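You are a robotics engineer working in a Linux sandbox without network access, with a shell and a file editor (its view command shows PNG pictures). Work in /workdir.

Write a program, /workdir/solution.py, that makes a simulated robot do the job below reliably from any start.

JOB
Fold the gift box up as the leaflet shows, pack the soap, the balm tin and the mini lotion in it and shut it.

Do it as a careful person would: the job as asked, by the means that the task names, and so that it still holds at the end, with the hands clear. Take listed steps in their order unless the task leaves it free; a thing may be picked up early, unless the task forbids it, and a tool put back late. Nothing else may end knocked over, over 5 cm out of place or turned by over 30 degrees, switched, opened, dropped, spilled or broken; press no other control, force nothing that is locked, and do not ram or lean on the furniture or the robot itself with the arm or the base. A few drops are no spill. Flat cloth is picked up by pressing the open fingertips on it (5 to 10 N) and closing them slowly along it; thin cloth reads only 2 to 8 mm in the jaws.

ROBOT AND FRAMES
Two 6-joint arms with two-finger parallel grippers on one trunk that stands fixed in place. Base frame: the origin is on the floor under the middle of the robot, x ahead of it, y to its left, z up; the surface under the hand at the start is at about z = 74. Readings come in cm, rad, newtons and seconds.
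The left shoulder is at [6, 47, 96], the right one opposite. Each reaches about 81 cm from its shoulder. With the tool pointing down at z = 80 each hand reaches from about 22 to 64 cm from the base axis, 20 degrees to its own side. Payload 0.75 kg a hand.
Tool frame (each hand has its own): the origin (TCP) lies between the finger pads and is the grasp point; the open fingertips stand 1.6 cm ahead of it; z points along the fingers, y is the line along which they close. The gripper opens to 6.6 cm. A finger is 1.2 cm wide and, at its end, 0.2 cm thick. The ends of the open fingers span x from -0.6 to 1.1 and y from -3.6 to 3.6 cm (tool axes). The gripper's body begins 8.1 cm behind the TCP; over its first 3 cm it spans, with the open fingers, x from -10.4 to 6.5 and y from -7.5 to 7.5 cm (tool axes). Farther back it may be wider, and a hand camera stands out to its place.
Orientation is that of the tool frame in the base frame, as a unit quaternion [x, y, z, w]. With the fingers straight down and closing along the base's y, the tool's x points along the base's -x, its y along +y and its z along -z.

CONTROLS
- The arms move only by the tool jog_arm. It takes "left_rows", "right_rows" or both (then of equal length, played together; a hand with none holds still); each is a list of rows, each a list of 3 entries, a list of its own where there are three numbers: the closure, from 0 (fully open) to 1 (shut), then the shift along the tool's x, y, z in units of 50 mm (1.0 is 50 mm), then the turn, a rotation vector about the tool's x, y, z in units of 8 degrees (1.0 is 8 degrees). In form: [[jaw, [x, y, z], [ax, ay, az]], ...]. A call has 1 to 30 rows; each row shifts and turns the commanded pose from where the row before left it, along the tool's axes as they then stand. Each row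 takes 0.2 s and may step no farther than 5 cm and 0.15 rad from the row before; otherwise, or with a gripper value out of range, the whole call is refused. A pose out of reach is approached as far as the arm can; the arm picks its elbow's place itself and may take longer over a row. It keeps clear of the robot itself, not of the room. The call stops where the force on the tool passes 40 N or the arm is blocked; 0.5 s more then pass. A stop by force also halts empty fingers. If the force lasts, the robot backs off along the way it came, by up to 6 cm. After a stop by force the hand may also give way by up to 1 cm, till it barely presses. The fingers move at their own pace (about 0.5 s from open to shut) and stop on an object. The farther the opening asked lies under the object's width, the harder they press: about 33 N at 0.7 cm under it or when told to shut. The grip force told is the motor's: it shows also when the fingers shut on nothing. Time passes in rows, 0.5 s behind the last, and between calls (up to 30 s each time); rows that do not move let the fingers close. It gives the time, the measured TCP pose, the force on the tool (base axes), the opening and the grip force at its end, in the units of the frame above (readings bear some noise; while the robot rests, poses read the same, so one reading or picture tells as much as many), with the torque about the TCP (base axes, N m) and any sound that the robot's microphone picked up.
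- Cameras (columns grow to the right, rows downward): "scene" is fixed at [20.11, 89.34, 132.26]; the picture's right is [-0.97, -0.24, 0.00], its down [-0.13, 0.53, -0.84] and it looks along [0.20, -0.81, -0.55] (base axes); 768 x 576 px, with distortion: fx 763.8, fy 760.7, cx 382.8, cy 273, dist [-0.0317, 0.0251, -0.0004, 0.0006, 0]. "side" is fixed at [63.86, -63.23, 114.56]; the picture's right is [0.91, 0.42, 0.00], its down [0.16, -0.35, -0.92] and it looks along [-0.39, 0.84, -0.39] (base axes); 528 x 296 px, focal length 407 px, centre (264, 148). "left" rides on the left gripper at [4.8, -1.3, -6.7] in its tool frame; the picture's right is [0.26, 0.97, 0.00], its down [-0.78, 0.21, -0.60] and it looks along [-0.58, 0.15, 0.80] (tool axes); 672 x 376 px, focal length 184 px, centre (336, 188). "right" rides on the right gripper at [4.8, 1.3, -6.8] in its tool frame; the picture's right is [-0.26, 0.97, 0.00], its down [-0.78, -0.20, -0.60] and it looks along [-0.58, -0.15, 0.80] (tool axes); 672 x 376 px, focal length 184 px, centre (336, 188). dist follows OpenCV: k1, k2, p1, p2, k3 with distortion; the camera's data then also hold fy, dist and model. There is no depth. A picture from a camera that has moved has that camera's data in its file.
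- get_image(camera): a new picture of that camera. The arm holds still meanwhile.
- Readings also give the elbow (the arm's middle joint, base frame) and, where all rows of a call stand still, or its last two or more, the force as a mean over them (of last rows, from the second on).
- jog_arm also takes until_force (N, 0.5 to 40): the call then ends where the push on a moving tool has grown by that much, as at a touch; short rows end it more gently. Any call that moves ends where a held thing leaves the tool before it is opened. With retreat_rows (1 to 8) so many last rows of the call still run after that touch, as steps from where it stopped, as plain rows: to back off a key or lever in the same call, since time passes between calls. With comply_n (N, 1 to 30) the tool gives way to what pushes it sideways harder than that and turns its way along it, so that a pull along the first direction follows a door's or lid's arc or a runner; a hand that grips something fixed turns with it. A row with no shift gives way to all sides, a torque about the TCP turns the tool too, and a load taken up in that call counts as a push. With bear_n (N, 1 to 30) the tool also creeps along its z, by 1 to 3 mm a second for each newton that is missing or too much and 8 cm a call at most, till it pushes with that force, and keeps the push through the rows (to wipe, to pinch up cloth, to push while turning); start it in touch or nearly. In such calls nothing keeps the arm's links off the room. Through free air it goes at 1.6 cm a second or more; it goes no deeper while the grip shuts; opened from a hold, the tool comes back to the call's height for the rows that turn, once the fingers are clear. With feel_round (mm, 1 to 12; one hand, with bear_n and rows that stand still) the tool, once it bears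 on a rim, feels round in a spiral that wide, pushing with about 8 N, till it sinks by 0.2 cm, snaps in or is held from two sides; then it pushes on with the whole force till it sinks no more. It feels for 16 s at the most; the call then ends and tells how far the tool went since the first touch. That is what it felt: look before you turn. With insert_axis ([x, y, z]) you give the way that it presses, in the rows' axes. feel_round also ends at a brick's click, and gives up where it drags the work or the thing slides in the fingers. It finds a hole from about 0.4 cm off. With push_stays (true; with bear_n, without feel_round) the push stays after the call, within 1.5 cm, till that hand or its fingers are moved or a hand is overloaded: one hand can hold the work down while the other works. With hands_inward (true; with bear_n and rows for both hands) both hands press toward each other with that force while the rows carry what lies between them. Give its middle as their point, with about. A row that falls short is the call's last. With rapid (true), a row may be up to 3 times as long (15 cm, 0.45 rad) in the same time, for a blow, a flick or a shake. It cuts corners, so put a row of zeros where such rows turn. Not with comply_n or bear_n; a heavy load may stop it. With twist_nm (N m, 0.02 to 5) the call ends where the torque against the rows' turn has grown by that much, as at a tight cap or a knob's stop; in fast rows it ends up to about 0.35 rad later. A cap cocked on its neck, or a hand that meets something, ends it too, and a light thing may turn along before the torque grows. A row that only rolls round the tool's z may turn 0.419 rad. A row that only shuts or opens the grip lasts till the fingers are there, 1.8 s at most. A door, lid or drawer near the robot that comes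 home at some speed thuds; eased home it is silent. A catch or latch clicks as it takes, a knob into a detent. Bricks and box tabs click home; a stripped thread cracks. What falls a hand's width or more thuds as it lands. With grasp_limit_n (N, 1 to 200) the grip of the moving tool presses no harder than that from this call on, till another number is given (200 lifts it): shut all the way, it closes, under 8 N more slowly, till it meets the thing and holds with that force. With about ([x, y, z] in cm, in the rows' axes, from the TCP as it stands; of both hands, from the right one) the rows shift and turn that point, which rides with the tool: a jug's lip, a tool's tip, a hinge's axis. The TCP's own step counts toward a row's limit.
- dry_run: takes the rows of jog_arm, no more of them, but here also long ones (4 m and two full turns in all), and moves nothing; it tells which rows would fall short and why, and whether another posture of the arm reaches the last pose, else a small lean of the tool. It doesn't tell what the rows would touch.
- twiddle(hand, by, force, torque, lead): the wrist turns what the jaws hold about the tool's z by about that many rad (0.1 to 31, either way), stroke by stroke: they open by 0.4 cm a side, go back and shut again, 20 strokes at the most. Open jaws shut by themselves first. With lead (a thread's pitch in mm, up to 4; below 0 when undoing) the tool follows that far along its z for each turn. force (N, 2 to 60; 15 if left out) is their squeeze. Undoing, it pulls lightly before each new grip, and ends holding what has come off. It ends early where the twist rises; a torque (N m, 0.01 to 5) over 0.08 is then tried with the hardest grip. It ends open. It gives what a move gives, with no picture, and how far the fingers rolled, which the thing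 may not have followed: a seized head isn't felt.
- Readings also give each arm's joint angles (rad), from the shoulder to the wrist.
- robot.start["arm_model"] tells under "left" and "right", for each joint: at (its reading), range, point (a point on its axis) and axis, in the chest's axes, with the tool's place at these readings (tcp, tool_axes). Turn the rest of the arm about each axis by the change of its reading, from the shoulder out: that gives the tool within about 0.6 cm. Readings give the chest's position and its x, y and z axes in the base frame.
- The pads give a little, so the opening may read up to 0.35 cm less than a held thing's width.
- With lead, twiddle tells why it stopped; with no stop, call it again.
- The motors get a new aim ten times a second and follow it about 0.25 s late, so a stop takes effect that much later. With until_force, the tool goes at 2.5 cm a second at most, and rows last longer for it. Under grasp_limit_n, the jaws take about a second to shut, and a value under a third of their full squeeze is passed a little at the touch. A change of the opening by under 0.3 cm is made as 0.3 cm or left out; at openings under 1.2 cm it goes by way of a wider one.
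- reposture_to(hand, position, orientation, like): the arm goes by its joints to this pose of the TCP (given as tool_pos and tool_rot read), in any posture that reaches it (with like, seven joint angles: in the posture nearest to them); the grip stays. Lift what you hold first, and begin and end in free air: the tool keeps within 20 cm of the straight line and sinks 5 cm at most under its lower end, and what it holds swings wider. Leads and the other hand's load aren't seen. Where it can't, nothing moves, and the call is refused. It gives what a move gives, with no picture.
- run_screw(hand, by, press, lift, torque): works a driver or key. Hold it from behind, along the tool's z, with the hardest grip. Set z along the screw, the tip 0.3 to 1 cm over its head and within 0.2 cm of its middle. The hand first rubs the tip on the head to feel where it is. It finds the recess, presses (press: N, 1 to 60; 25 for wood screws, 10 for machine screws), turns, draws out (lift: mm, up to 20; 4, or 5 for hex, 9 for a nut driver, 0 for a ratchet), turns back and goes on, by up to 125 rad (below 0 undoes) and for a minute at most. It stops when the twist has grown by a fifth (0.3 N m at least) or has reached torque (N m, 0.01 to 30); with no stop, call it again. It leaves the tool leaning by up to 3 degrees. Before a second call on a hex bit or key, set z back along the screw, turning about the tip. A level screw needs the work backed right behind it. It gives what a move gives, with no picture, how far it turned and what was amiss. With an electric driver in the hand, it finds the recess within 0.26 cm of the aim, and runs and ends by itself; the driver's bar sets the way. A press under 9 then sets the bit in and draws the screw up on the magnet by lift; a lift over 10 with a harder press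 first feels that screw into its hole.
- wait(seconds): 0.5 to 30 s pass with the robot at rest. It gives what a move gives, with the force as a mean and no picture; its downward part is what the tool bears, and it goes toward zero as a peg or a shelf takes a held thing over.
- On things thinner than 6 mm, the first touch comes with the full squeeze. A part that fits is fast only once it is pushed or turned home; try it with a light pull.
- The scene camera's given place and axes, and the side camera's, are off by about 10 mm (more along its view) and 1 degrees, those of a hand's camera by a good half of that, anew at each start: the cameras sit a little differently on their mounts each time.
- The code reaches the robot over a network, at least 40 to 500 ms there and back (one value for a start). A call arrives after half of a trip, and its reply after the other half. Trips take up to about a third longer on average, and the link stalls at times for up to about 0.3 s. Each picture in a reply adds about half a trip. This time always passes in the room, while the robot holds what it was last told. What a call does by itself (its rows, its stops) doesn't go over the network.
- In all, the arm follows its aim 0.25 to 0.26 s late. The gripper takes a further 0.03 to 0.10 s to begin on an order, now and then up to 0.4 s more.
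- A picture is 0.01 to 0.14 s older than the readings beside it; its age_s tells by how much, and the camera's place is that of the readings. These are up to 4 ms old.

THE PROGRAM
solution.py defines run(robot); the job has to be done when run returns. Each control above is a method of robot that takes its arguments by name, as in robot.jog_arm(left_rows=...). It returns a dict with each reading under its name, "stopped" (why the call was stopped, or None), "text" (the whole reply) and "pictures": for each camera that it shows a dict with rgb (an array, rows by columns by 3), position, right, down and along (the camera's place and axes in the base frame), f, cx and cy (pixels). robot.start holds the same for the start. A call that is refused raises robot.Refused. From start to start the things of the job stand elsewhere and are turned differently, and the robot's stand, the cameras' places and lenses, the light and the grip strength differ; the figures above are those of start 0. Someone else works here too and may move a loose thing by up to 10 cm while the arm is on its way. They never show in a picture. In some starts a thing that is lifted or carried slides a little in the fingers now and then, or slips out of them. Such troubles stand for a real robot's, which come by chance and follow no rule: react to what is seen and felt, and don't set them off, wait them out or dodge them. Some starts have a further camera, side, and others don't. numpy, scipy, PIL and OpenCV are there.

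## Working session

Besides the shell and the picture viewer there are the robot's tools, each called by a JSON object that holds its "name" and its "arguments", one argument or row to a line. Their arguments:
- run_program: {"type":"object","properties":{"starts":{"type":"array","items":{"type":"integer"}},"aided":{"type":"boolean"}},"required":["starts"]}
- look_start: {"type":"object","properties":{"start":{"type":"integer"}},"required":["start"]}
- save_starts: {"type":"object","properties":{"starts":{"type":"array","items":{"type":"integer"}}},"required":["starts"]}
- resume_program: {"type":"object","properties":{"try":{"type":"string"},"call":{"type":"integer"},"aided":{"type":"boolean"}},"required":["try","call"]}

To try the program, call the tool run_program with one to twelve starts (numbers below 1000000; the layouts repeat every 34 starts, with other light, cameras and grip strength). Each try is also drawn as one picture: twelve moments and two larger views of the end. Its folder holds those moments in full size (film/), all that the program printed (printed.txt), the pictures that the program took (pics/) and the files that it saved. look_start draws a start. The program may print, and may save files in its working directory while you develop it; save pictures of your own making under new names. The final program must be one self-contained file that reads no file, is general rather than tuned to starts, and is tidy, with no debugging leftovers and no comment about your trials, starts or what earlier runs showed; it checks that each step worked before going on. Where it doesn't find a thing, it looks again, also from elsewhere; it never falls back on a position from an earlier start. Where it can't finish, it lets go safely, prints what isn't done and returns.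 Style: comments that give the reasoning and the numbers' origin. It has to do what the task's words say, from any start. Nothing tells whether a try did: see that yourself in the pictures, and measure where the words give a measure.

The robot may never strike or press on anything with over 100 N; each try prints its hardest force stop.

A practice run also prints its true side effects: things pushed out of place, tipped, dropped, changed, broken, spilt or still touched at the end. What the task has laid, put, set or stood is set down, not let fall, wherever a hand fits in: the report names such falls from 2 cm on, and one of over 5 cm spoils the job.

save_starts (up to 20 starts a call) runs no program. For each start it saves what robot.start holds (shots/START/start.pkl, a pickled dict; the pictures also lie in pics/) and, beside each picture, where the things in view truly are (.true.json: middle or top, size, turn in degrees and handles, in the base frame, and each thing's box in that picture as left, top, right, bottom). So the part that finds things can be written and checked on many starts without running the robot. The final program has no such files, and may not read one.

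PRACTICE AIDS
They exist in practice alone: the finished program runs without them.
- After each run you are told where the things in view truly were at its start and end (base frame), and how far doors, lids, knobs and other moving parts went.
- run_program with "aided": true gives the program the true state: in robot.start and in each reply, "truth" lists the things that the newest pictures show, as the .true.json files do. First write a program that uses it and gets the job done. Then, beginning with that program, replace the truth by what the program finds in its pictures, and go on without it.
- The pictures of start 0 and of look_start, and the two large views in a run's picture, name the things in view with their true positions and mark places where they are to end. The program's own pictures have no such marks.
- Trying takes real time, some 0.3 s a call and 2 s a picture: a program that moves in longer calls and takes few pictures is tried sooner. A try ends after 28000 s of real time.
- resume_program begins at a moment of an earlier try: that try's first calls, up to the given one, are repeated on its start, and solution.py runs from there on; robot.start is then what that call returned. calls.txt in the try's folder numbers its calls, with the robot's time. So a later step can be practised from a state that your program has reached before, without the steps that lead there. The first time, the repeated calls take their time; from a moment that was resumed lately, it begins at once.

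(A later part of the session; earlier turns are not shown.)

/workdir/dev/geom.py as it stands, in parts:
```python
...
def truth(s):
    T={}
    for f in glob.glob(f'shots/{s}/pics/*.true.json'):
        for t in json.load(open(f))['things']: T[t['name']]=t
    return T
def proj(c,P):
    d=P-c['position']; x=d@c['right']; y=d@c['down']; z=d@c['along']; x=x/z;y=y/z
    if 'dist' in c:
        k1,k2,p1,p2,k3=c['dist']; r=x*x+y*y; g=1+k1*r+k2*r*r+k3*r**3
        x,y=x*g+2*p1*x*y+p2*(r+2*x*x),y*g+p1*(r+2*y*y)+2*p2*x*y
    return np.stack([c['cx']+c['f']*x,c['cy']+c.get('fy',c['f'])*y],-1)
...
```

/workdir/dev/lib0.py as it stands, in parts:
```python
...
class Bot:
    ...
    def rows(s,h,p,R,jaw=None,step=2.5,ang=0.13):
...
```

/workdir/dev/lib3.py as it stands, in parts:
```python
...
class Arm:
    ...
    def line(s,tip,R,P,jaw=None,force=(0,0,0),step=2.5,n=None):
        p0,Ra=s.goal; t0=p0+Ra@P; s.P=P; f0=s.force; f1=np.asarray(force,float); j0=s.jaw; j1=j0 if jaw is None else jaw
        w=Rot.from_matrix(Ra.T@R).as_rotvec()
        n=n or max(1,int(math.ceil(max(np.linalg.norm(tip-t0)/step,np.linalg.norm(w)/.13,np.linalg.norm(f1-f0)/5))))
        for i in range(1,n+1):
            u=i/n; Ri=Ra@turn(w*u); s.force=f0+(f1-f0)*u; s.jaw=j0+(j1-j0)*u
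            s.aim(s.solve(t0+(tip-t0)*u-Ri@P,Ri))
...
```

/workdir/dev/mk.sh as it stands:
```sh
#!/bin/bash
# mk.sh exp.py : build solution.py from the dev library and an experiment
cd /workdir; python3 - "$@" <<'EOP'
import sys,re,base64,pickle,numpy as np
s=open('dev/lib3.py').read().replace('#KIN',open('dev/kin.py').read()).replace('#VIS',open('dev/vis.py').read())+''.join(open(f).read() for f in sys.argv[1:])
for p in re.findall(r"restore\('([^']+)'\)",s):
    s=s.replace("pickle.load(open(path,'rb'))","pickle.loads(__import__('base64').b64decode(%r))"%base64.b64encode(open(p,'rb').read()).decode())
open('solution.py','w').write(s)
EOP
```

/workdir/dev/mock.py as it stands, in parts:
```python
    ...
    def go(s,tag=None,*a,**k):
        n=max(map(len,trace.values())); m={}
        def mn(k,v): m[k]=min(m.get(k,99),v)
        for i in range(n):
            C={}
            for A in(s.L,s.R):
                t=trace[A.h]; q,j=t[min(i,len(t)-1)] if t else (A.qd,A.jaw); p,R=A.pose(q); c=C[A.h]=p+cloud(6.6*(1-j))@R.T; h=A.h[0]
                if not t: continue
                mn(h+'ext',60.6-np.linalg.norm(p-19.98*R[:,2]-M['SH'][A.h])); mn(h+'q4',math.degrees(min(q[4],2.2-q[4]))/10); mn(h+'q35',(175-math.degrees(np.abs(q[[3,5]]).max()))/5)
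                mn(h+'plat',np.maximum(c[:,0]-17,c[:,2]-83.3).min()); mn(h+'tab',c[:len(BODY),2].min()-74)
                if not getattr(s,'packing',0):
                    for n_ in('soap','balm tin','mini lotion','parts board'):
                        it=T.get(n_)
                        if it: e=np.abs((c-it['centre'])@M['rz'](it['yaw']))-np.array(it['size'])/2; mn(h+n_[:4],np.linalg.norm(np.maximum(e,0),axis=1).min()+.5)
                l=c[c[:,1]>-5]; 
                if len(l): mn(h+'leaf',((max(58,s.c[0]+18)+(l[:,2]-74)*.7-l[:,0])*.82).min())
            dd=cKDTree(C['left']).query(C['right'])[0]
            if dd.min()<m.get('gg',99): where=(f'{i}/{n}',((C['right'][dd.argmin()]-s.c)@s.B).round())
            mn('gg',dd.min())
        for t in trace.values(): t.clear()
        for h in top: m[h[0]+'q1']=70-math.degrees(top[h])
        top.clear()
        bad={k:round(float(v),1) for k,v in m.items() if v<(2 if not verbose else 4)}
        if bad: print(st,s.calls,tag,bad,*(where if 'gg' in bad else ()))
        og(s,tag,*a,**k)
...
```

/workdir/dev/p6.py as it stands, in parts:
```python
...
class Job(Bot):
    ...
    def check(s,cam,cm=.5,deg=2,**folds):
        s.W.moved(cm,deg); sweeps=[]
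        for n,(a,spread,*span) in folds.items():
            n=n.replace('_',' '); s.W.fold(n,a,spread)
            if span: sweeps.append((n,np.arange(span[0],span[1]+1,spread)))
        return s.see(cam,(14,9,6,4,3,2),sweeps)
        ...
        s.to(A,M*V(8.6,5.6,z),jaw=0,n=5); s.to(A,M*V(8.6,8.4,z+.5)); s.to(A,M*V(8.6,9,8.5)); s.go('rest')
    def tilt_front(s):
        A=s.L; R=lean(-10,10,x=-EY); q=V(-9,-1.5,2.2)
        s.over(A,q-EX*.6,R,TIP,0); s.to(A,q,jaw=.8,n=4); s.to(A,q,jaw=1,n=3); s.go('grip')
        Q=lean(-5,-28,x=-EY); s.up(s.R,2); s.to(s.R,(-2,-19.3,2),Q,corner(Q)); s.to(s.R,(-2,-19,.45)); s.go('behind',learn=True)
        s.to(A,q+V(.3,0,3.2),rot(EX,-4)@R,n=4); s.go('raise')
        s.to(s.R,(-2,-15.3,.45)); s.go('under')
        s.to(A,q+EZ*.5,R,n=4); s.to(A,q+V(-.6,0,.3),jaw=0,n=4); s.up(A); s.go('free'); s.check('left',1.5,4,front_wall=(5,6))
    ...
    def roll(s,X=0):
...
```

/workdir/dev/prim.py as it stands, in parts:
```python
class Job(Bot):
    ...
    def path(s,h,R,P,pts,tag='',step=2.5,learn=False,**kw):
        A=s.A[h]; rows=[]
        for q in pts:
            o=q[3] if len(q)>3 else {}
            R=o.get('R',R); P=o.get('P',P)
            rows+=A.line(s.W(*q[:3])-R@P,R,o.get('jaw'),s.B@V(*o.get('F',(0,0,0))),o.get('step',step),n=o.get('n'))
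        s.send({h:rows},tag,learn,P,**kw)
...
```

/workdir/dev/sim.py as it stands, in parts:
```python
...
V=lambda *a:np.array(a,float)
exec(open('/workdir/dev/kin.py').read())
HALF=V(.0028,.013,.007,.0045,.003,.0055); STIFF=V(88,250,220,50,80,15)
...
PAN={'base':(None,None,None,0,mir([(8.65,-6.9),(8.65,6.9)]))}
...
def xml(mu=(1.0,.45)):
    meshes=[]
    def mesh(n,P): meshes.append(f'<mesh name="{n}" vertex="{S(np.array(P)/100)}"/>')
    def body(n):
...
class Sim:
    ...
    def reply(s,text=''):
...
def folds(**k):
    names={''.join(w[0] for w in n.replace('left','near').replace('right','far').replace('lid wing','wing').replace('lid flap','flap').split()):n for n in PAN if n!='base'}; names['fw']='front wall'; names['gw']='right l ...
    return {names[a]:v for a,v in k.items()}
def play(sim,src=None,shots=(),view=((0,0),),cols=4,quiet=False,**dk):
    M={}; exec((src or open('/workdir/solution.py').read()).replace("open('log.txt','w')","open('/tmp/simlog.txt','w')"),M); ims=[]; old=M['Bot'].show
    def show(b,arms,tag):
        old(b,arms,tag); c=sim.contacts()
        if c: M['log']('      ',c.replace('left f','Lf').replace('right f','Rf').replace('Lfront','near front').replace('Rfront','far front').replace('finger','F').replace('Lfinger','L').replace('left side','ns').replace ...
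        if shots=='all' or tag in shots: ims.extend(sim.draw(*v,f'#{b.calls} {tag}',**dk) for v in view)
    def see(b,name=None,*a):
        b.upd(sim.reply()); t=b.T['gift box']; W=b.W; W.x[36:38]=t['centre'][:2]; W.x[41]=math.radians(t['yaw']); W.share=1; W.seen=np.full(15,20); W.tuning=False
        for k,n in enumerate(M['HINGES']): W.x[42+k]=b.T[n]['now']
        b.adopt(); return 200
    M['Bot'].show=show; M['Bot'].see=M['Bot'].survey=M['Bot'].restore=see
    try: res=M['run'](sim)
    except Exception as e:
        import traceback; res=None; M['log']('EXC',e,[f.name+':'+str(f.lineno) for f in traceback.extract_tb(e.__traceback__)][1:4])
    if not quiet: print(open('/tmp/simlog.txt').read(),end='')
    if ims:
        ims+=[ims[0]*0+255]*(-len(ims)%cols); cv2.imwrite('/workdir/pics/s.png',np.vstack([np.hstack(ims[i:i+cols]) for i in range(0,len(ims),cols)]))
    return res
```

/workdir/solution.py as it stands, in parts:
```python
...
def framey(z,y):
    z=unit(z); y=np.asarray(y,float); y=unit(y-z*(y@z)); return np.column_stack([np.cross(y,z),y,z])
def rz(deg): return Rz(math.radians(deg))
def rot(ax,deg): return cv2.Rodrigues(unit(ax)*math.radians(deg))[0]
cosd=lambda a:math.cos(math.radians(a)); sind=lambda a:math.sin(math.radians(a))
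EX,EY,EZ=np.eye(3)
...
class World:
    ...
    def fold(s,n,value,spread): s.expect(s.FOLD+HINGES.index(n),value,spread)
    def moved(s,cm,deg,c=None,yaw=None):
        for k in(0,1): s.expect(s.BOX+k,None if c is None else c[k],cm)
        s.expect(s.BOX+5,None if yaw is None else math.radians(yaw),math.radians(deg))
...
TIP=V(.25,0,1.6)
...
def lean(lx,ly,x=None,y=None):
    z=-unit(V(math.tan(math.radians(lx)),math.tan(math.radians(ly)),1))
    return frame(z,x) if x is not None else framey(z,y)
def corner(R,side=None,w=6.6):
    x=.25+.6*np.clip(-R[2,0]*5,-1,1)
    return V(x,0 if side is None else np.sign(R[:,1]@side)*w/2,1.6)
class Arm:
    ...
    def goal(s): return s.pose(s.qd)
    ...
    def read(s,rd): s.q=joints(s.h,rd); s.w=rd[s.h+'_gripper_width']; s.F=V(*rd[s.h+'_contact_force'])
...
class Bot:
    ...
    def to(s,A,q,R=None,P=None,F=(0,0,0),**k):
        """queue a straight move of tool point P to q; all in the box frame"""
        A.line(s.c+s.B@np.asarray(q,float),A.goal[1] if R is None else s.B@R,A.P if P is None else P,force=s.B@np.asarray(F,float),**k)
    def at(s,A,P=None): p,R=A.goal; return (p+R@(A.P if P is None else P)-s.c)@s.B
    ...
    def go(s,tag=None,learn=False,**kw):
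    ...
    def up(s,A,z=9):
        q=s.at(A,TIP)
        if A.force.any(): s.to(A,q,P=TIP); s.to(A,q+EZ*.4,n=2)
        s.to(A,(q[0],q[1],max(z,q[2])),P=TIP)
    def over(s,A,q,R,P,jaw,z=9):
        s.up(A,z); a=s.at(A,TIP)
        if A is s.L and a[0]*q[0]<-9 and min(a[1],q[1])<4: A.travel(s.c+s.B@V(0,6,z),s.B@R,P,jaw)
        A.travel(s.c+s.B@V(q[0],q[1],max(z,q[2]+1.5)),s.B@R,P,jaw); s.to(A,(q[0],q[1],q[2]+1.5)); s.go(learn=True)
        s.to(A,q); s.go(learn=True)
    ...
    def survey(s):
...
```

View /workdir/pics/s.png

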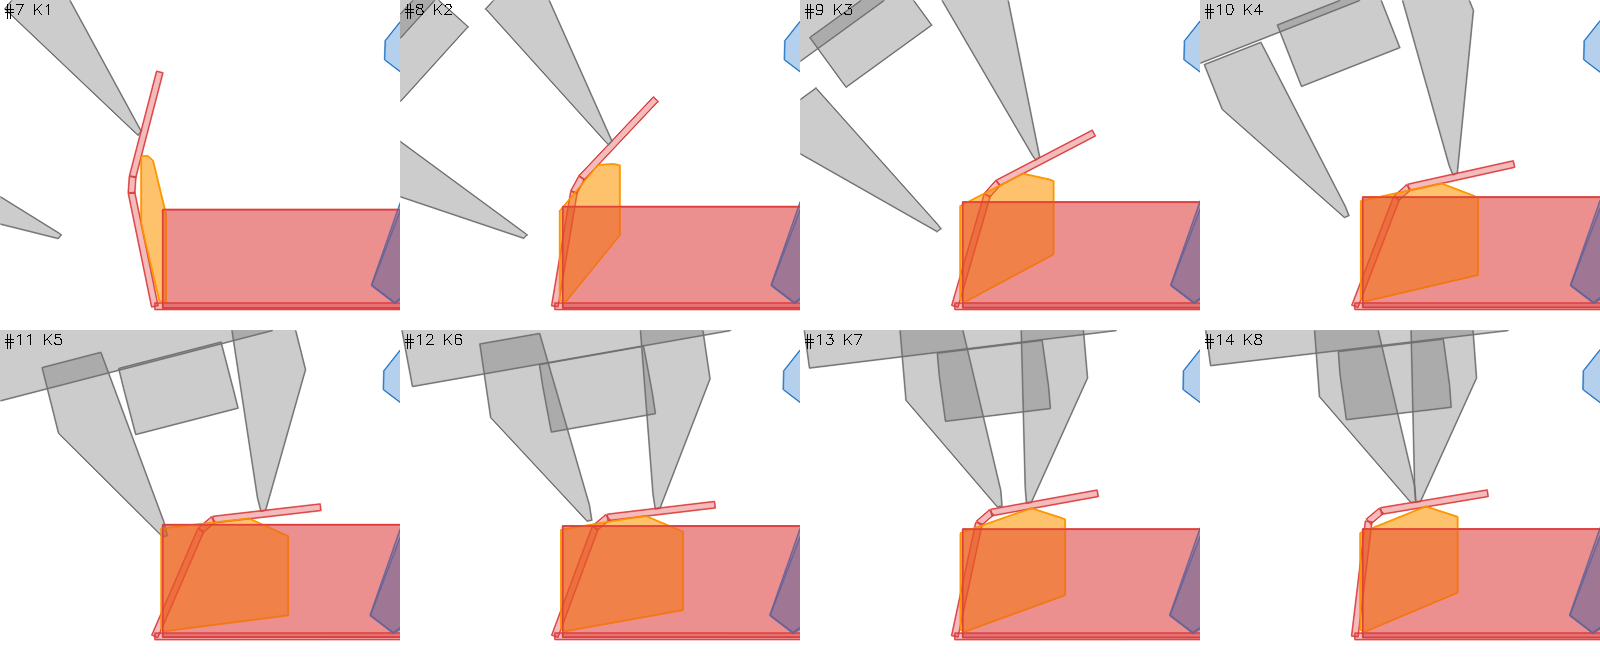

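```bash
cd /workdir
cat > dev/e21.py <<'E'
def run(robot):
    b=Job(robot); L,R=b.L,b.R; b.survey()
    sg=SIDE; Q=lean(0,30,x=-EY); q=V(sg*8.65,2,1.2)
    b.over(L,q+EX*sg*.9,Q,TIP,0); b.to(L,q,jaw=.8,n=4); b.to(L,q,jaw=1,n=3); b.go('grip'); b.to(L,q,F=-EZ*14); b.go('press')
    b.roll(-sg*0)
E
dev/mk.sh dev/p6.py dev/e21.py
cat > /tmp/t1.py <<'E'
import sys; sys.path.insert(0,'/workdir/dev')
from sim import *
sg=int(sys.argv[1]); e=float(sys.argv[2]); m=float(sys.argv[3]) if len(sys.argv)>3 else .35
play(Sim((39,12.5,1),folds(fs=(62,128),ns=(62,128),ffe=173 if sg>0 else e,nfe=173 if sg<0 else e,fbe=(90,173),nbe=(90,173),fw=80),mu=(.5,m)),open('/workdir/solution.py').read().replace('SIDE',str(sg)),shots=('K1','K2','K3','K4','K5','K6','K7','K8'),view=((0,0),),at=(0,-5,6),scale=24)
E
python3 /tmp/t1.py 1 173| sed 's/fbe=[0-9]* //; s/nbe=[0-9]* //' | tail -n +3
```

```text
#4 press l 8.9,1.8,1.5 e 0.2,-0.2,0.3 F 9,-5,8 w0.2 | 0.0,0.6,-3.1 ffe=87 fs=86 fw=33 nfe=87 ns=61 
       fs/LF-1:31 fs/LF1:35
#8 K1 r 0.2,-7.3,7.7 e 0.2,-0.1,0.1 F -9,-14,9 w5.3 | -0.3,1.0,-0.9 ffe=88 fs=85 fw=72 iw=13 nfe=86 ns=61 wt=16 
       fs/LF-1:32 fs/LF1:31 inner wall/RF1:2
#9 K2 r -0.2,-4.0,7.5 e -0.2,0.2,0.3 F -11,-18,9 w5.1 | -0.3,1.2,-0.6 ffe=88 fs=85 fw=76 iw=30 nfe=91 ns=61 wt=39 
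       base/LF1:8 fs/LF-1:36 fs/LF1:31 inner wall/RF1:4
#10 K3 r -0.3,-2.9,6.7 e -0.3,0.3,0.4 F -11,-21,11 w4.9 | -0.3,1.2,-0.5 ffe=88 fs=85 fw=82 iw=36 nfe=109 ns=65 wt=44 
       base/LF1:8 fs/LF-1:36 fs/LF1:30 near front ear/inner wall:4 inner wall/RF1:6
#11 K4 r -0.5,-2.1,5.8 e -0.5,0.7,0.9 F -11,-23,15 w4.7 | -0.3,1.2,-0.5 ffe=89 fs=85 fw=87 iw=41 nfe=126 ns=73 wt=47 
       base/LF1:8 fs/LF-1:37 fs/LF1:31 near front ear/inner wall:8 inner wall/RF1:10
#12 K5 r -0.4,-1.8,5.3 e -0.4,1.4,2.2 F -11,-27,19 w4.1 | -0.3,1.2,-0.5 ffe=93 fs=85 fw=91 iw=44 nfe=136 ns=81 wt=49 
       base/LF1:7 fs/LF-1:35 fs/LF1:32 near front ear/inner wall:11 front wall/RF-1:2 inner wall/RF1:13
#13 K6 r -0.3,-3.4,3.3 e -0.3,1.1,1.5 F -11,-29,13 w2.7 | -0.2,1.2,-0.2 ffe=89 fs=85 fw=87 iw=72 nfe=89 ns=85 wt=68 
       base/LF1:2 fs/LF-1:34 fs/LF1:34 far front ear/front wall:1 far front ear/wall top:2 far front ear/inner wall:4 near front ear/front wall:1 near front ear/wall top:3 near front ear/inner wall:4 inner wall/RF1:8
#14 K7 r -0.2,-5.2,2.6 e -0.2,0.9,1.1 F -12,-31,10 w1.2 | -0.4,0.8,1.0 ffe=89 fs=87 fw=89 iw=101 nfe=90 ns=87 wt=73 
       base/LF1:2 fs/LF-1:35 fs/LF1:35 far front ear/wall top:1 far front ear/inner wall:3 near front ear/wall top:3 near front ear/inner wall:4 front wall/RF-1:8 inner wall/RF1:10
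#15 K8 r -0.2,-5.4,2.4 e -0.2,0.7,1.0 F -9,-23,9 w0.9 | -0.3,0.7,1.1 ffe=89 fs=88 fw=89 iw=91 nfe=89 ns=88 wt=91 ['click']
       base/LF1:3 fs/LF-1:34 fs/LF1:34 far front ear/wall top:3 far front ear/inner wall:6 near front ear/wall top:2 near front ear/inner wall:6 front wall/RF-1:34 inner wall/RF1:33
```

View /workdir/pics/s.png

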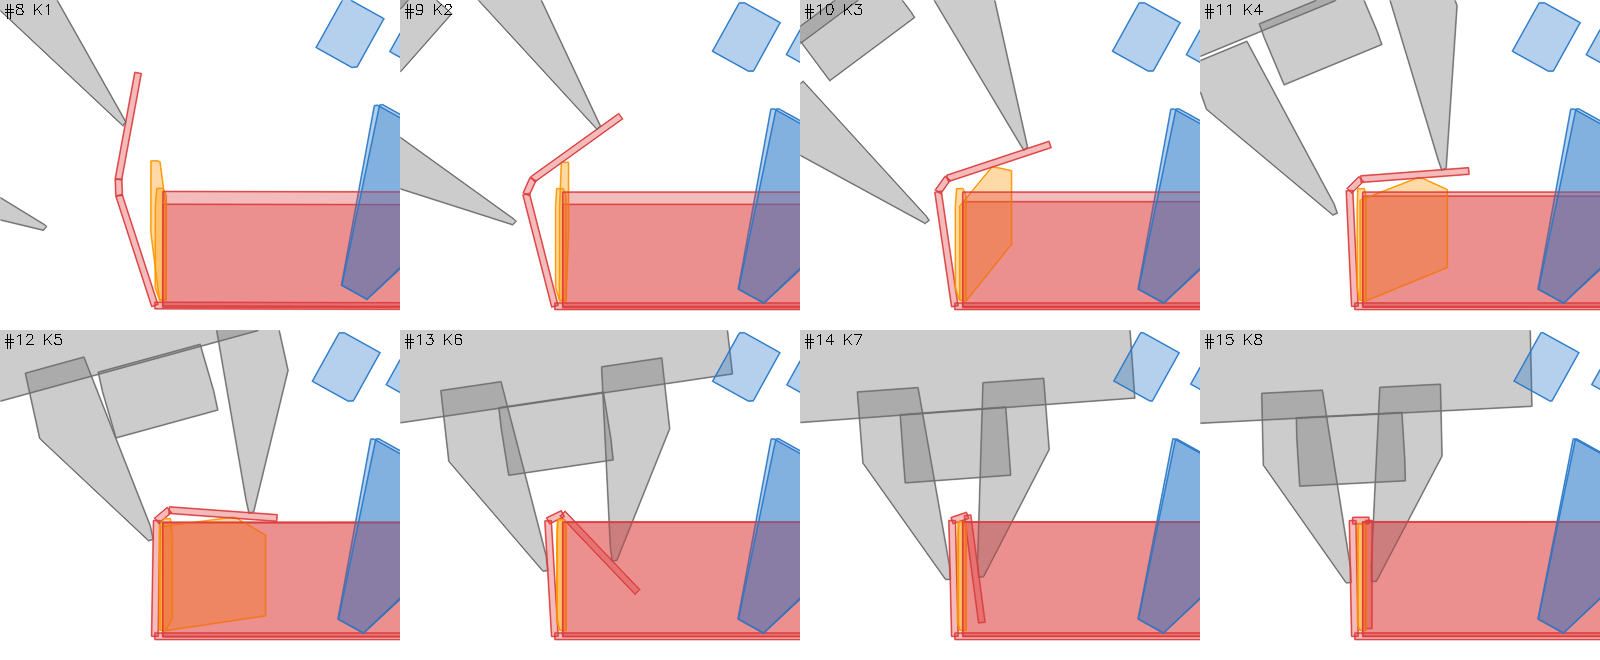

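```bash
cd /workdir; cat dev/a7.py | head -30; cat dev/geom.py | head -40
```

```text
import sys; sys.path.insert(0,'dev')
from geom import *
from scipy.spatial import cKDTree
def board(T):
    a,b=np.array(T['soap']['centre'][:2]),np.array(T['mini lotion']['centre'][:2]); u=(b-a)/np.linalg.norm(b-a); v=np.array([-u[1],u[0]]); m=(a+b)/2
    return np.array([m+u*i+v*j for i in np.linspace(-12.8,12.8,27) for j in np.linspace(-7,7,15)])
blank=np.array([(x,-18.7) for x in np.linspace(-9,9,19)]+[(s*x,-13.5) for x in np.linspace(9,14,6) for s in(-1,1)]+[(s*9,y) for y in(-17,-15) for s in(-1,1)])
for s in range(34):
    T=truth(s)
    if 'soap' not in T or 'mini lotion' not in T: print(s,'?'); continue
    Bd=board(T); tr=cKDTree(Bd); c=T['gift box']['centre']; out=[]
    for x in(38,41):
      for yaw in(-20,-10,0,10):
        a=np.radians(yaw); R=np.array([[np.cos(a),-np.sin(a)],[np.sin(a),np.cos(a)]])
        y=30
        while y>8 and tr.query(blank@R.T+[x,y-.5])[0].min()>.7: y-=.5
        out.append(y)
    L=T.get('leaflet',{'centre':[0,0],'yaw':0})
    print(s,c[:2],T['gift box']['yaw'],'|',*out,'| leaf',L['centre'][:2],L['yaw'])
import json,glob,pickle,numpy as np,cv2,collections
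np.set_printoptions(precision=2,suppress=True)
def truth(s):
    T={}
    for f in glob.glob(f'shots/{s}/pics/*.true.json'):
        for t in json.load(open(f))['things']: T[t['name']]=t
    return T
def proj(c,P):
    d=P-c['position']; x=d@c['right']; y=d@c['down']; z=d@c['along']; x=x/z;y=y/z
    if 'dist' in c:
        k1,k2,p1,p2,k3=c['dist']; r=x*x+y*y; g=1+k1*r+k2*r*r+k3*r**3
        x,y=x*g+2*p1*x*y+p2*(r+2*x*x),y*g+p1*(r+2*y*y)+2*p2*x*y
    return np.stack([c['cx']+c['f']*x,c['cy']+c.get('fy',c['f'])*y],-1)
if __name__=='__main__':
  A=collections.defaultdict(list); ims={}
  for s in range(34):
    T=truth(s); b=T['gift box']; a=np.radians(b['yaw']); R=np.array([[np.cos(a),-np.sin(a),0],[np.sin(a),np.cos(a),0],[0,0,1]]); c=np.array(b['centre']); c[2]=74
    for n,t in T.items():
        if 'pivot' in t: A[n].append(np.r_[(np.array(t['pivot'])-c)@R,(np.array(t['centre'])-c)@R,np.array(t['axis'])@R,t['shut_open'], (np.array(t['handles'][0])-c)@R if 'handles' in t else []])
        if n=='leaflet': print(s,'leaflet in box frame',(np.array(t['centre'])-c)@R,t['yaw']-b['yaw'])
    d=pickle.load(open(f'shots/{s}/start.pkl','rb')); cam=d['pictures']['scene']
    yy,xx=np.mgrid[32:-20:-0.04,-16:16:0.04]
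    P=np.stack([xx,yy,0*xx+.25],-1)@R.T+c
    uv=proj(cam,P).astype(np.float32)
    ims[s]=cv2.remap(cam['rgb'][...,::-1].copy(),uv[...,0],uv[...,1],cv2.INTER_CUBIC)
  for n,v in A.items(): print(n,len(v),np.mean(v,0))
  red=lambda im:cv2.GaussianBlur(((im[...,2].astype(np.float32)-im[...,1])/(im.astype(np.float32).sum(2)+20)).clip(0,.25),(0,0),3)
  ref=red(ims[33]); Ws=[];out=[]
  for s in [33,0,3,7,9,11,15,19,21,22,26,27,28,30,24,13,4,17,31]:
    W=np.eye(3,dtype=np.float32)
    try: cc,W=cv2.findTransformECC(cv2.resize(ref,None,fx=.25,fy=.25),cv2.resize(red(ims[s]),None,fx=.25,fy=.25),W,cv2.MOTION_HOMOGRAPHY,(3,200,1e-6))
    except Exception as e: continue
    S=np.diag([4,4,1.]); W=S@W@np.linalg.inv(S)
    if cc>0.985: Ws.append(W/W[2,2]); out.append(cv2.warpPerspective(ims[s],W,(800,1300),flags=cv2.WARP_INVERSE_MAP+cv2.INTER_CUBIC))
  print(len(out)); m=np.mean(out,0).astype(np.uint8)
  m=cv2.warpPerspective(m,np.mean(Ws,0),(800,1300))
  m=np.clip(m*1.5,0,255).astype(np.uint8)
  for x in range(-15,16): cv2.line(m,(int((x+16)*25),0),(int((x+16)*25),20 if x%5 else 1300),(255,255,0),1)
  for y in range(-19,32): cv2.line(m,(0,int((32-y)*25)),(20 if y%5 else 800,int((32-y)*25)),(255,255,0),1)
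  cv2.imwrite('pics/blank.png',m)
```

```bash
cd /workdir; cat > dev/a8.py <<'E'
import sys; sys.path.insert(0,'dev')
from geom import *
tiles=[]
for s in range(34):
    T=truth(s); d=pickle.load(open(f'shots/{s}/start.pkl','rb')); cam=d['pictures']['scene']
    xx,yy=np.mgrid[80:8:-.4,60:-45:-.4]; uv=proj(cam,np.stack([xx,yy,0*xx+74],-1)).astype(np.float32)
    im=cv2.remap(cam['rgb'][...,::-1].copy(),uv[...,0],uv[...,1],cv2.INTER_LINEAR); b,g,r=im.astype(float).transpose(2,0,1)
    green=(g>r*1.08)&(g>b*1.0)&(g>50); col=green[:,60:230].sum(1); k=np.flatnonzero(col>12).max(); edge=xx[k,0]
    L=T.get('leaflet',{'centre':[0,0],'yaw':0}); c=T['gift box']
    f=lambda n:'%3.0f,%3.0f,%4.0f'%(*T[n]['centre'][:2],T[n]['yaw']) if n in T else '?'
    print('%2d edge %4.1f box %s leaf %s soap %s tin %s lot %s'%(s,edge,f('gift box'),f('leaflet'),f('soap'),f('balm tin'),f('mini lotion')))
    cv2.line(im,(0,k),(20,k),(0,255,255)); cv2.putText(im,str(s),(2,14),0,.5,(255,255,255)); tiles.append(im)
tiles+=[tiles[0]*0]*2
cv2.imwrite('pics/lay.png',np.vstack([np.hstack(tiles[i:i+6]) for i in range(0,36,6)]))
E
python3 dev/a8.py
```

```text
 0 edge 18.0 box  38, 21,  46 leaf ? soap  50,-14,-100 tin  41,-12,-116 lot  33, -9, -21
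 1 edge 19.6 box  34, 16, -25 leaf ? soap  51,-18,-102 tin  42,-16,-118 lot  34,-13, -23
 2 edge 23.2 box  42, 25,  -5 leaf ? soap  50, -3, -28 tin  46,-11, -44 lot  40,-17,  51
 3 edge 30.0 box  48, 25,  -3 leaf ? soap  44, -4,   8 tin  45,-13,  -8 lot  45,-22,  87
 4 edge 19.6 box  38, 13,  10 leaf ? soap  30,-21, 123 tin  38,-16, 107 lot  46,-13,-158
 5 edge 24.8 box  43,  4,   6 leaf ? soap  51,-34,-166 tin  48,-26, 178 lot  48,-17, -87
 6 edge 30.0 box  44, 17, -14 leaf ? soap  40,-24, 122 tin  48,-19, 106 lot  56,-16,-159
 7 edge 22.8 box  41,  7,  19 leaf ? soap  42,-29, 149 tin  46,-22, 133 lot  52,-15,-132
 8 edge 21.6 box  49, 22,  26 leaf ? soap  42,-12,  90 tin  51,-12,  74 lot  59,-14, 169
 9 edge 18.0 box  45, 22,  23 leaf ? soap  57,-18,-138 tin  51,-11,-154 lot  46, -4, -59
10 edge 19.6 box  36, 22,  -6 leaf  68, 34, -79 soap  37,-16, 135 tin  43,-10, 119 lot  50, -5,-146
11 edge 25.2 box  38,  6, -17 leaf ? soap  53,-14, -57 tin  46,-19, -73 lot  38,-22,  22
12 edge 20.8 box  34, 15,  -8 leaf ? soap  52,-16, -61 tin  44,-20, -77 lot  36,-22,  18
13 edge 20.4 box  37,  4,  28 leaf ? soap  36,-30, 105 tin  44,-27,  89 lot  53,-27,-176
14 edge 21.6 box  34,  5,  -6 leaf ? soap  46,-31,-118 tin  39,-26,-134 lot  32,-21, -39
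15 edge 18.4 box  36, 10, -20 leaf ? soap  34,-16,  14 tin  36,-25,  -2 lot  36,-34,  93
16 edge 62.0 box  46,  6,   0 leaf ? soap  47,-20, -89 tin  38,-20,-105 lot  29,-18, -10
17 edge 28.0 box  50, 20,  -1 leaf ? soap  42,-25, 165 tin  44,-16, 149 lot  48, -8,-116
18 edge 18.4 box  42, 12, -19 leaf ? soap  47,-14,  -5 tin  46,-23, -21 lot  43,-31,  74
19 edge 30.8 box  42, 11,  23 leaf ? soap  64,-18, -59 tin  56,-22, -75 lot  48,-25,  20
20 edge 18.0 box  33,  6, -36 leaf ? soap  33,-23, 123 tin  40,-18, 107 lot  48,-15,-158
21 edge 19.2 box  44, 22,  27 leaf ? soap  33,-18, 137 tin  39,-11, 121 lot  46, -6,-144
22 edge 20.8 box  34, 11,  14 leaf ? soap  43,-24, 116 tin  51,-20, 100 lot  59,-18,-165
23 edge 20.0 box  34, 26,   2 leaf ? soap  45, -4, -41 tin  39,-10, -57 lot  32,-16,  38
24 edge 18.8 box  40, 20,  27 leaf ? soap  54,-19,-112 tin  45,-16,-128 lot  38,-11, -33
25 edge 30.8 box  49, 18, -21 leaf ? soap  64,-20,-121 tin  56,-15,-137 lot  49, -9, -42
26 edge 18.4 box  44, 13,  -2 leaf ? soap  33,-17, 102 tin  42,-15,  86 lot  51,-15,-179
27 edge 17.2 box  35, 11, -19 leaf ? soap  45,-34,-177 tin  44,-25, 167 lot  46,-16, -98
28 edge 24.4 box  44, 18, -31 leaf ? soap  47,-16,  75 tin  56,-18,  59 lot  63,-23, 154
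29 edge 26.4 box  42, 16, -28 leaf ? soap  45,-12, 117 tin  53, -7, 101 lot  61, -5,-164
30 edge 19.2 box  44, 10,   2 leaf ? soap  50,-12,  10 tin  52,-20,  -6 lot  51,-29,  89
31 edge 24.8 box  48, 11, -11 leaf ? soap  41,-24, 111 tin  49,-21,  95 lot  58,-20,-170
32 edge 20.4 box  34, 16, -11 leaf ? soap  34,-14,  97 tin  42,-13,  81 lot  51,-14, 176
33 edge 17.2 box  37, 11, -13 leaf ? soap  42,-21, 107 tin  50,-18,  91 lot  59,-18,-174
```

View /workdir/pics/lay.png

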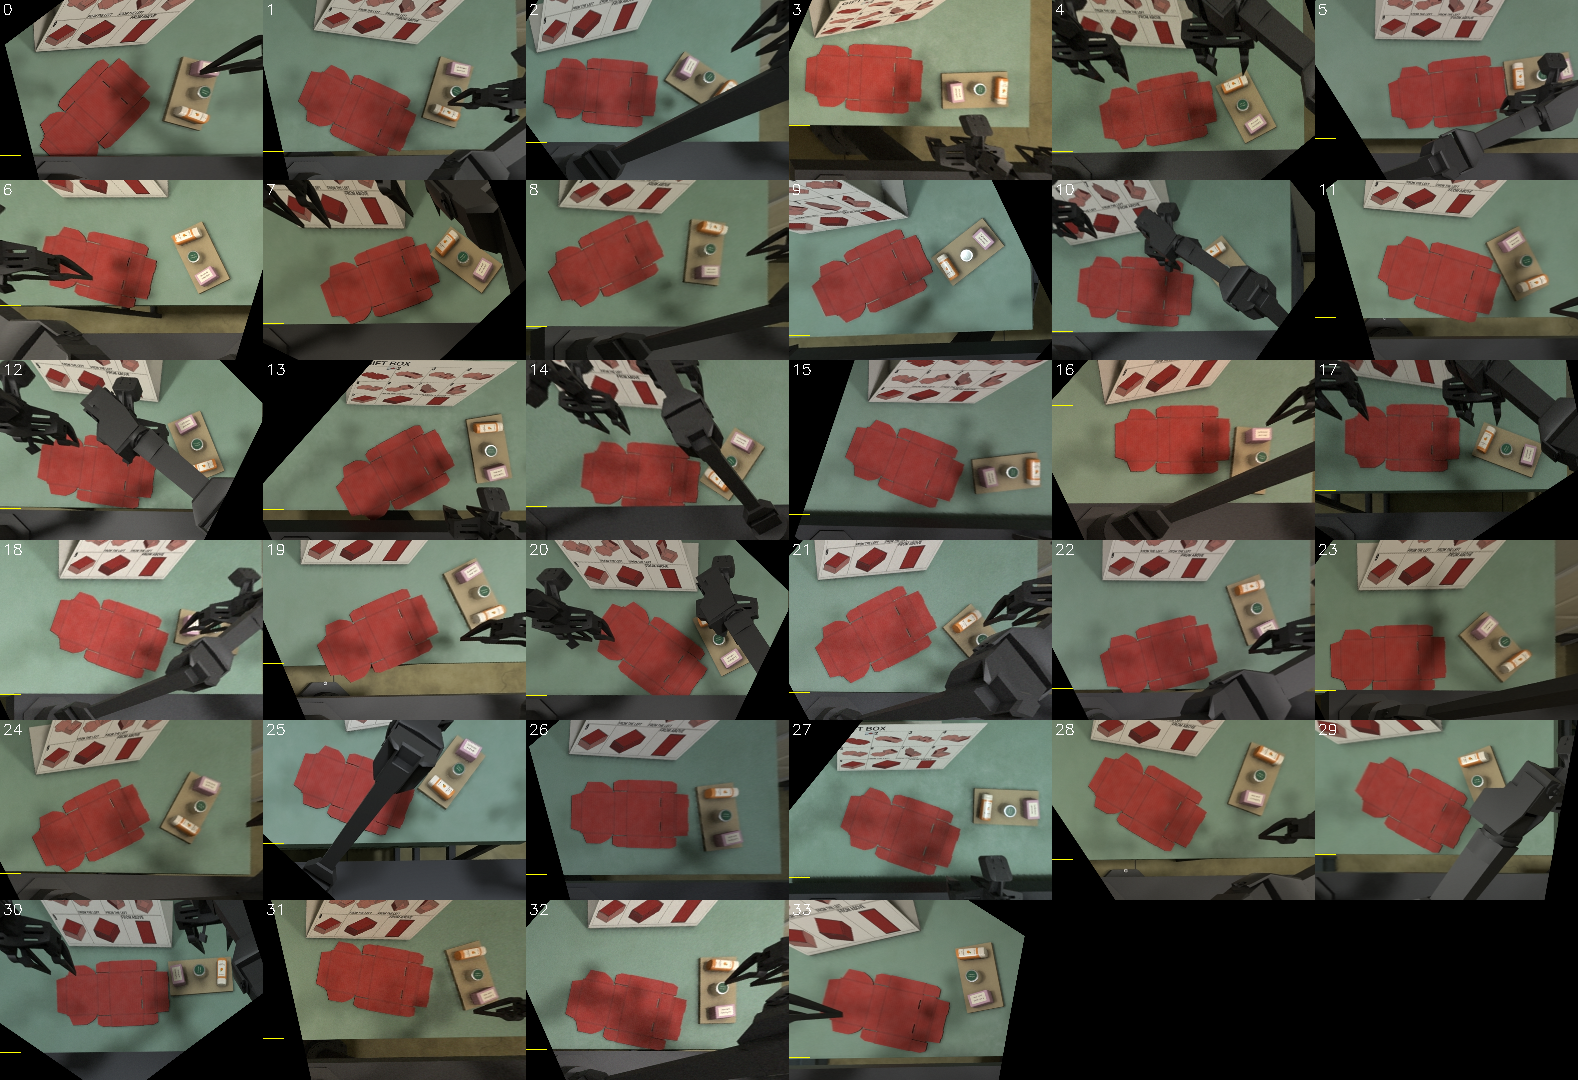

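```bash
cd /workdir
python3 - <<'E'
s=open('/workdir/dev/p6.py').read()
s=s[:s.index('    def tilt_front')]+'''    def grip_wall(s,q,R):
        A=s.L; s.over(A,q+EX*np.sign(q[0])*.9,R,TIP,0); s.to(A,q,jaw=.8,n=4); s.to(A,q,jaw=1,n=3); s.go('grip')
    def tilt_front(s,top=56):
        A=s.L; R=lean(0,32,x=-EY); o=V(0,-6.9,.135); q=V(-8.65,2,1.8); s.grip_wall(q,R)
        def swing(a): Q=rot(EX,a); s.to(A,o+Q@(q-o),Q@R,n=1)
        for a in np.linspace(0,top,10)[1:]: swing(a)
        s.go('tilt')
        for a in np.linspace(top,0,10)[1:]: swing(a)
        s.to(A,q,F=-EZ*6); s.go('down')
    def front_up(s):
        A=s.R; R=lean(-5,-28,x=-EY); s.up(A,4); s.to(A,(0,-20,4),R,corner(R)); s.to(A,(0,-20,7)); s.go('back'); s.check('right',1,3,front_wall=(15,6),near_side=(88,3))
        s.to(A,(-2,-18.8,2)); s.go(learn=True); s.to(A,(-2,-18.3,.6)); s.go('behind'); R=lean(-10,-40,x=-EY)
        for y,z,f in((-16.5,.7,0),(-14.7,1.6,1),(-12.5,2.6,2),(-10.5,3.1,3),(-8.3,3.1,4)): s.to(A,(-2,y,z),R if z>2 else None,F=EY*f)
        s.go('up')
        for y,z in((-10,3.3),(-13,3.5),(-17,5),(-19,9)): s.to(A,(-2,y,z))
        s.go('rest')
    def carry(s,A,x,y,yaw):
        q=s.at(A); R=s.B.T@A.goal[1]; s.to(A,q,n=1); s.c=V(x,y,TABLE); s.B=rz(yaw); s.to(A,q,R,step=1.5); s.to(A,q,F=-EZ*8); s.go('carry'); s.W.moved(1.5,5,s.c,yaw)
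    def roll(s,X=0,dy=0,keys=None):
        A=s.R
        def key(low,high,gam,fy=0,fz=0,**k):
            d=V(0,*high)-V(0,*low); w=np.linalg.norm(d); y=d/w; R=framey(-(cosd(gam)*V(0,-y[2],y[1])-sind(gam)*EX),y)
            return dict(q=(X,high[0]+dy,high[1]),R=R,P=corner(R,EY,w),F=(0,fy,fz),jaw=1-w/6.6,**k)
        k=key((-16,4.2),(-15.2,5),10); s.over(A,(X,-19,9),k['R'],k['P'],k['jaw'],z=7); s.W.fold('front wall',38,8); s.see('right',(30,20,12,8,5,3,2)); s.to(A,**k); s.go(learn=True)
        s.to(A,**key((-12.8,4),(-12,4.8),10,1))
        for i,k in enumerate(keys or(((-11.4,3.6),(-8.2,7.9),5,2,0),((-8.6,3.5),(-5.2,7.4),5,3,-2),((-8,3.4),(-4.2,6.3),10,2,-5),((-7.8,3.2),(-3.7,4.9),16,0,-8),((-7.6,2.2),(-4,3.1),20,0,-8),((-7.5,1.5),(-5.2,1.8),22,0,-5),((-7.2,1.4),(-6.2,1.45),22,0,-2))):
            s.to(A,**key(*k,n=4)); s.go(f'K{i+1}')
        s.to(A,s.at(A),jaw=1,n=3); s.go('K8')
'''
open('/workdir/dev/p6.py','w').write(s)
E
cat > dev/e21.py <<'E'
def run(robot):
    b=Job(robot); L,R=b.L,b.R; b.survey()
    q=V(SIDE*8.65,2,1.8); b.grip_wall(q,lean(0,32,x=-EY)); b.to(L,q,F=-EZ*8); b.go('press')
    b.roll(0,DY)
E
dev/mk.sh dev/p6.py dev/e21.py
cat > dev/grid.py <<'E'
import sys; sys.path.insert(0,'/workdir/dev')
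from sim import *
from multiprocessing import Pool
import itertools
src=open('/workdir/solution.py').read()
def one(a):
    sg,e,mu,dy=a
    S=Sim((40,12,0),folds(fs=(60,126),ns=(60,126),ffe=173 if sg>0 else e,nfe=173 if sg<0 else e,fbe=(90,173),nbe=(90,173),fw=80),mu=mu)
    play(S,src.replace('SIDE',str(sg)).replace('DY',str(dy)),quiet=True); T={t['name'][9:]:t.get('now') for t in S.reply()['truth']}
    ok=S.latched and max(T['left front ear'],T['right front ear'])<100
    return 'ok' if ok else '%d/%d/%d'%(T['front wall'],T['wall top']+T['inner wall'],max(T['left front ear'],T['right front ear']))
if __name__=='__main__':
  with Pool(2) as p:
    for sg,e,mu in itertools.product((-1,1),(173,125),((.35,.35),(.6,.6),(1,.4))):
        print(sg,e,mu,p.map(one,[(sg,e,mu,dy) for dy in(-.8,-.3,.2,.7)]),flush=True)
E
time python3 dev/grid.py
```

```text
-1 173 (0.35, 0.35) ['72/38/88', '72/39/87', '74/39/88', '71/39/88']
-1 173 (0.6, 0.6) ['87/83/124', '89/80/126', '98/72/144', '66/-3/89']
-1 173 (1, 0.4) ['91/100/142', '91/99/141', '91/98/139', '37/49/88']
-1 125 (0.35, 0.35) ['67/42/87', '69/41/87', '68/41/87', '69/38/87']
-1 125 (0.6, 0.6) ['84/83/117', '88/81/123', '92/78/127', '65/0/90']
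-1 125 (1, 0.4) ['ok', '91/96/141', '91/103/130', '46/53/88']
1 173 (0.35, 0.35) ['64/27/87', '63/34/87', '89/81/122', '64/2/87']
1 173 (0.6, 0.6) ['89/81/125', '92/79/128', '96/75/142', '61/7/86']
1 173 (1, 0.4) ['91/100/142', '91/99/142', '62/6/87', '60/11/86']
1 125 (0.35, 0.35) ['60/30/87', 'ok', 'ok', '63/4/86']
1 125 (0.6, 0.6) ['88/81/122', '91/80/129', '94/95/135', '62/5/86']
1 125 (1, 0.4) ['90/104/131', '91/100/140', '61/7/87', '58/13/85']
real	2m16.922s
user	4m9.852s
sys	0m0.202s
```

```bash
cd /workdir; cat > dev/mini.py <<'E'
"""planar hand against a fixed box: fast search for the front roll"""
import sys; sys.path.insert(0,'/workdir/dev')
from sim import *
KEEP=[n for n in PAN if 'lid' not in n and 'back' not in n]
cosd=lambda a:math.cos(math.radians(a)); sind=lambda a:math.sin(math.radians(a))
def build(mu):
    meshes=[]
    def mesh(n,P): meshes.append(f'<mesh name="{n}" vertex="{S(np.array(P)/100)}"/>')
    def body(n):
        par,o,ax,ln,poly=PAN[n]; mesh(n,[(x,y,z) for x,y in poly for z in(-T,T)])
        j='' if par is None else f'<joint name="{n}" pos="{S(V(*o,0)/100)}" axis="{ax[0]} {ax[1]} 0" range="-2 185" stiffness="{.0155*ln}" damping="{.0155*ln*.02}" frictionloss="{.0155*ln*.07}" armature="2e-5" solreffriction=".004 1" solimpfriction=".99 .999 .001"/>'
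        return f'<body name="{n}" pos="0 0 {T/100 if par is None else 0}">{j}<geom name="{n}" type="mesh" mesh="{n}" density="200" friction="{mu[1]}"/>'+''.join(body(k) for k in KEEP if PAN[k][0]==n)+'</body>'
    for g in(-1,1): mesh(f'f{g}',[(sx*(.6+.315*h),g*y,h) for h in(0,7.3) for sx in(-1,1) for y in(.105*h,.2+.424*h)])
    fing=''.join(f'<body gravcomp="1"><joint name="f{g}" type="slide" axis="0 {g} 0" damping="150" armature="1" range="0 .033"/><geom name="finger{g}" type="mesh" mesh="f{g}" mass=".02" friction="{mu[0]}"/></body>' for g in(-1,1))
    hand=f'<body name="hand" gravcomp="1"><joint name="y" type="slide" axis="0 1 0" damping="60"/><joint name="z" type="slide" axis="0 0 1" damping="60"/><joint name="r" axis="1 0 0" damping="3" armature=".02"/><inertial pos="0 0 0" mass="1" diaginertia=".001 .001 .001"/>{fing}</body>'
    act='<position joint="y" kp="900"/><position joint="z" kp="700"/><position joint="r" kp="50"/>'+''.join(f'<position joint="f{g}" kp="9400" forcerange="-33 33"/>' for g in(-1,1))
    ex=''.join(f'<exclude body1="base" body2="{n}"/>' for n in KEEP if PAN[n][0]=='base')
    return mujoco.MjModel.from_xml_string(f'<mujoco><option timestep=".002" integrator="implicitfast" cone="elliptic" impratio="10"><flag multiccd="enable"/></option><default><geom solref=".004 1" solimp=".99 .999 .001"/></default><asset>{"".join(meshes)}</asset><worldbody><geom name="table" type="plane" size="2 2 1" friction=".4"/>{body("base")}{hand}</worldbody><contact>{ex}</contact><actuator>{act}</actuator><equality><joint joint1="f1" joint2="f-1" solref=".004 1"/></equality></mujoco>')
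def point(a1,psi,r,out=.135):
    u=lambda a:V(-cosd(a),sind(a)); n=lambda a:V(-sind(a),-cosd(a))
    return V(-6.9,.135)+4.82*u(a1)+.68*u(a1+psi/2)+r*u(a1+psi)+out*n(a1+psi)
def trial(keys,mu=(.35,.35),wall=(62,128),ear=110,fw=50,top=0,off=(0,0),show=None,dt=.5):
    """keys: (Y,z of the leading tip's inner corner, lean, opening, Fy, Fz)"""
    m=build(mu); d=mujoco.MjData(m); H=KEEP[1:]; hi=np.array([m.joint(n).qposadr[0] for n in H])
    for n in H:
        v=ear if 'ear' in n else wall if 'side' in n else fw if n=='front wall' else top
        now,mx=v if isinstance(v,tuple) else (max(0,.55*v-5.5),v); i=m.joint(n).qposadr[0]; d.qpos[i]=math.radians(now); m.qpos_spring[i]=math.radians(max(0,.55*mx-10))
    def ctrl(k):
        Y,z,lam,w,fy,fz=k; return V((Y+off[0]-w/2*cosd(lam))/100+fy/900,(z+off[1]-w/2*sind(lam))/100+fz/700,math.radians(lam),w/200,w/200)
    keys=np.array(keys,float); i0=m.joint('y').qposadr[0]; d.qpos[i0:i0+5]=d.ctrl[:]=ctrl(keys[0]); A=lambda n:math.degrees(d.qpos[m.joint(n).qposadr[0]]); worst=0; ims=[]; rows=[]
    for a,b in zip(keys,keys[1:]):
        n=int(dt/.02)
        for i in range(1,n+6):
            d.ctrl[:]=ctrl(a+(b-a)*min(1,i/n)); mujoco.mj_step(m,d,10); m.qpos_spring[hi]=np.maximum(m.qpos_spring[hi],.55*d.qpos[hi]-math.radians(10)); worst=max(worst,A('left front ear'))
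        rows.append('%d/%d e%d s%d F%d'%(A('front wall'),A('wall top')+A('inner wall'),A('left front ear'),A('left side'),np.hypot(*d.actuator_force[:2])))
        if show:
            im=np.full((260,266,3),255,np.uint8)
            for g in range(1,m.ngeom):
                k=m.geom_dataid[g]; P=(d.geom_xpos[g]+m.mesh_vert[m.mesh_vertadr[k]:m.mesh_vertadr[k]+m.mesh_vertnum[k]]@d.geom_xmat[g].reshape(3,3).T)*100; nm=m.geom(g).name
                cv2.polylines(im,[cv2.convexHull((np.c_[(P[:,1]+15)*18,250-P[:,2]*18]*8).astype(np.int32))],True,(0,150,255) if 'ear' in nm else (60,60,220) if nm in PAN else (90,90,90),1,cv2.LINE_AA,3)
            cv2.putText(im,rows[-1],(3,14),0,.45,(0,0,0),1); ims.append(im)
    if show: ims+=[ims[0]*0+255]*(-len(ims)%6); cv2.imwrite('/workdir/pics/s.png',np.vstack([np.hstack(ims[i:i+6]) for i in range(0,len(ims),6)]))
    return A('wall top')+A('inner wall')>165 and A('left front ear')<100 and A('front wall')>80,worst,rows
def path(conf,r=3.8):
    keys=[(-18,1.6,50,0,0,0),(-16,2.2,50,0,0,0)]
    for a1,psi,lam,w,F in conf:
        p=point(a1,psi,r); a=a1+psi; keys.append((*(p-(.2*V(cosd(lam),sind(lam)) if a<130 else 0)),lam,w,F*sind(a),F*cosd(a)))
    return keys
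if __name__=='__main__':
    K=path([(35,6,50,0,1.2),(48,25,45,0,2.2),(55,45,45,0,3),(56,70,45,1,4),(56,95,42,3,5.5),(60,115,30,5,7),(68,135,18,4.6,7),(80,160,8,2.9,6),(90,180,0,1,4)])
    for mu in((.35,.35),(.6,.6),(1,.4)):
        for e in(100,125,170): print(mu,e,*trial(K,mu,ear=e,show=mu[0]==.35 and e==100))
E
time python3 dev/mini.py
```

```text
Traceback (most recent call last):
  File "/workdir/dev/mini.py", line 52, in <module>
    for e in(100,125,170): print(mu,e,*trial(K,mu,ear=e,show=mu[0]==.35 and e==100))
                                       ~~~~~^^^^^^^^^^^^^^^^^^^^^^^^^^^^^^^^^^^^^^^
  File "/workdir/dev/mini.py", line 24, in trial
    m=build(mu); d=mujoco.MjData(m); H=KEEP[1:]; hi=np.array([m.joint(n).qposadr[0] for n in H])
  File "/workdir/dev/mini.py", line 18, in build
    return mujoco.MjModel.from_xml_string(f'<mujoco><option timestep=".002" integrator="implicitfast" cone="elliptic" impratio="10"><flag multiccd="enable"/></option><default><geom solref=".004 1" solimp=".99 .999 .001"/></default><asset>{"".join(meshes)}</asset><worldbody><geom name="table" type="plane" size="2 2 1" friction=".4"/>{body("base")}{hand}</worldbody><contact>{ex}</contact><actuator>{act}</actuator><equality><joint joint1="f1" joint2="f-1" solref=".004 1"/></equality></mujoco>')
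           ~~~~~~~~~~~~~~~~~~~~~~~~~~~~~~^^^^^^^^^^^^^^^^^^^^^^^^^^^^^^^^^^^^^^^^^^^^^^^^^^^^^^^^^^^^^^^^^^^^^^^^^^^^^^^^^^^^^^^^^^^^^^^^^^^^^^^^^^^^^^^^^^^^^^^^^^^^^^^^^^^^^^^^^^^^^^^^^^^^^^^^^^^^^^^^^^^^^^^^^^^^^^^^^^^^^^^^^^^^^^^^^^^^^^^^^^^^^^^^^^^^^^^^^^^^^^^^^^^^^^^^^^^^^^^^^^^^^^^^^^^^^^^^^^^^^^^^^^^^^^^^^^^^^^^^^^^^^^^^^^^^^^^^^^^^^^^^^^^^^^^^^^^^^^^^^^^^^^^^^^^^^^^^^^^^^^^^^^^^^^^^^^^^^^^^^^^^^^^^^^^^^^^^^^^^^^^^^^^^^^^^^^^^^^^^^^^^^^^^^^^^^^^^^^^^^^^^^^^^^^^^^^^^^^^^^^^^^^^^^^^^^^^
ValueError: Error: mesh 'base' not found in geom 1
Element name 'base', id 1, line 1

real	0m0.556s
user	0m0.626s
sys	0m0.052s
```

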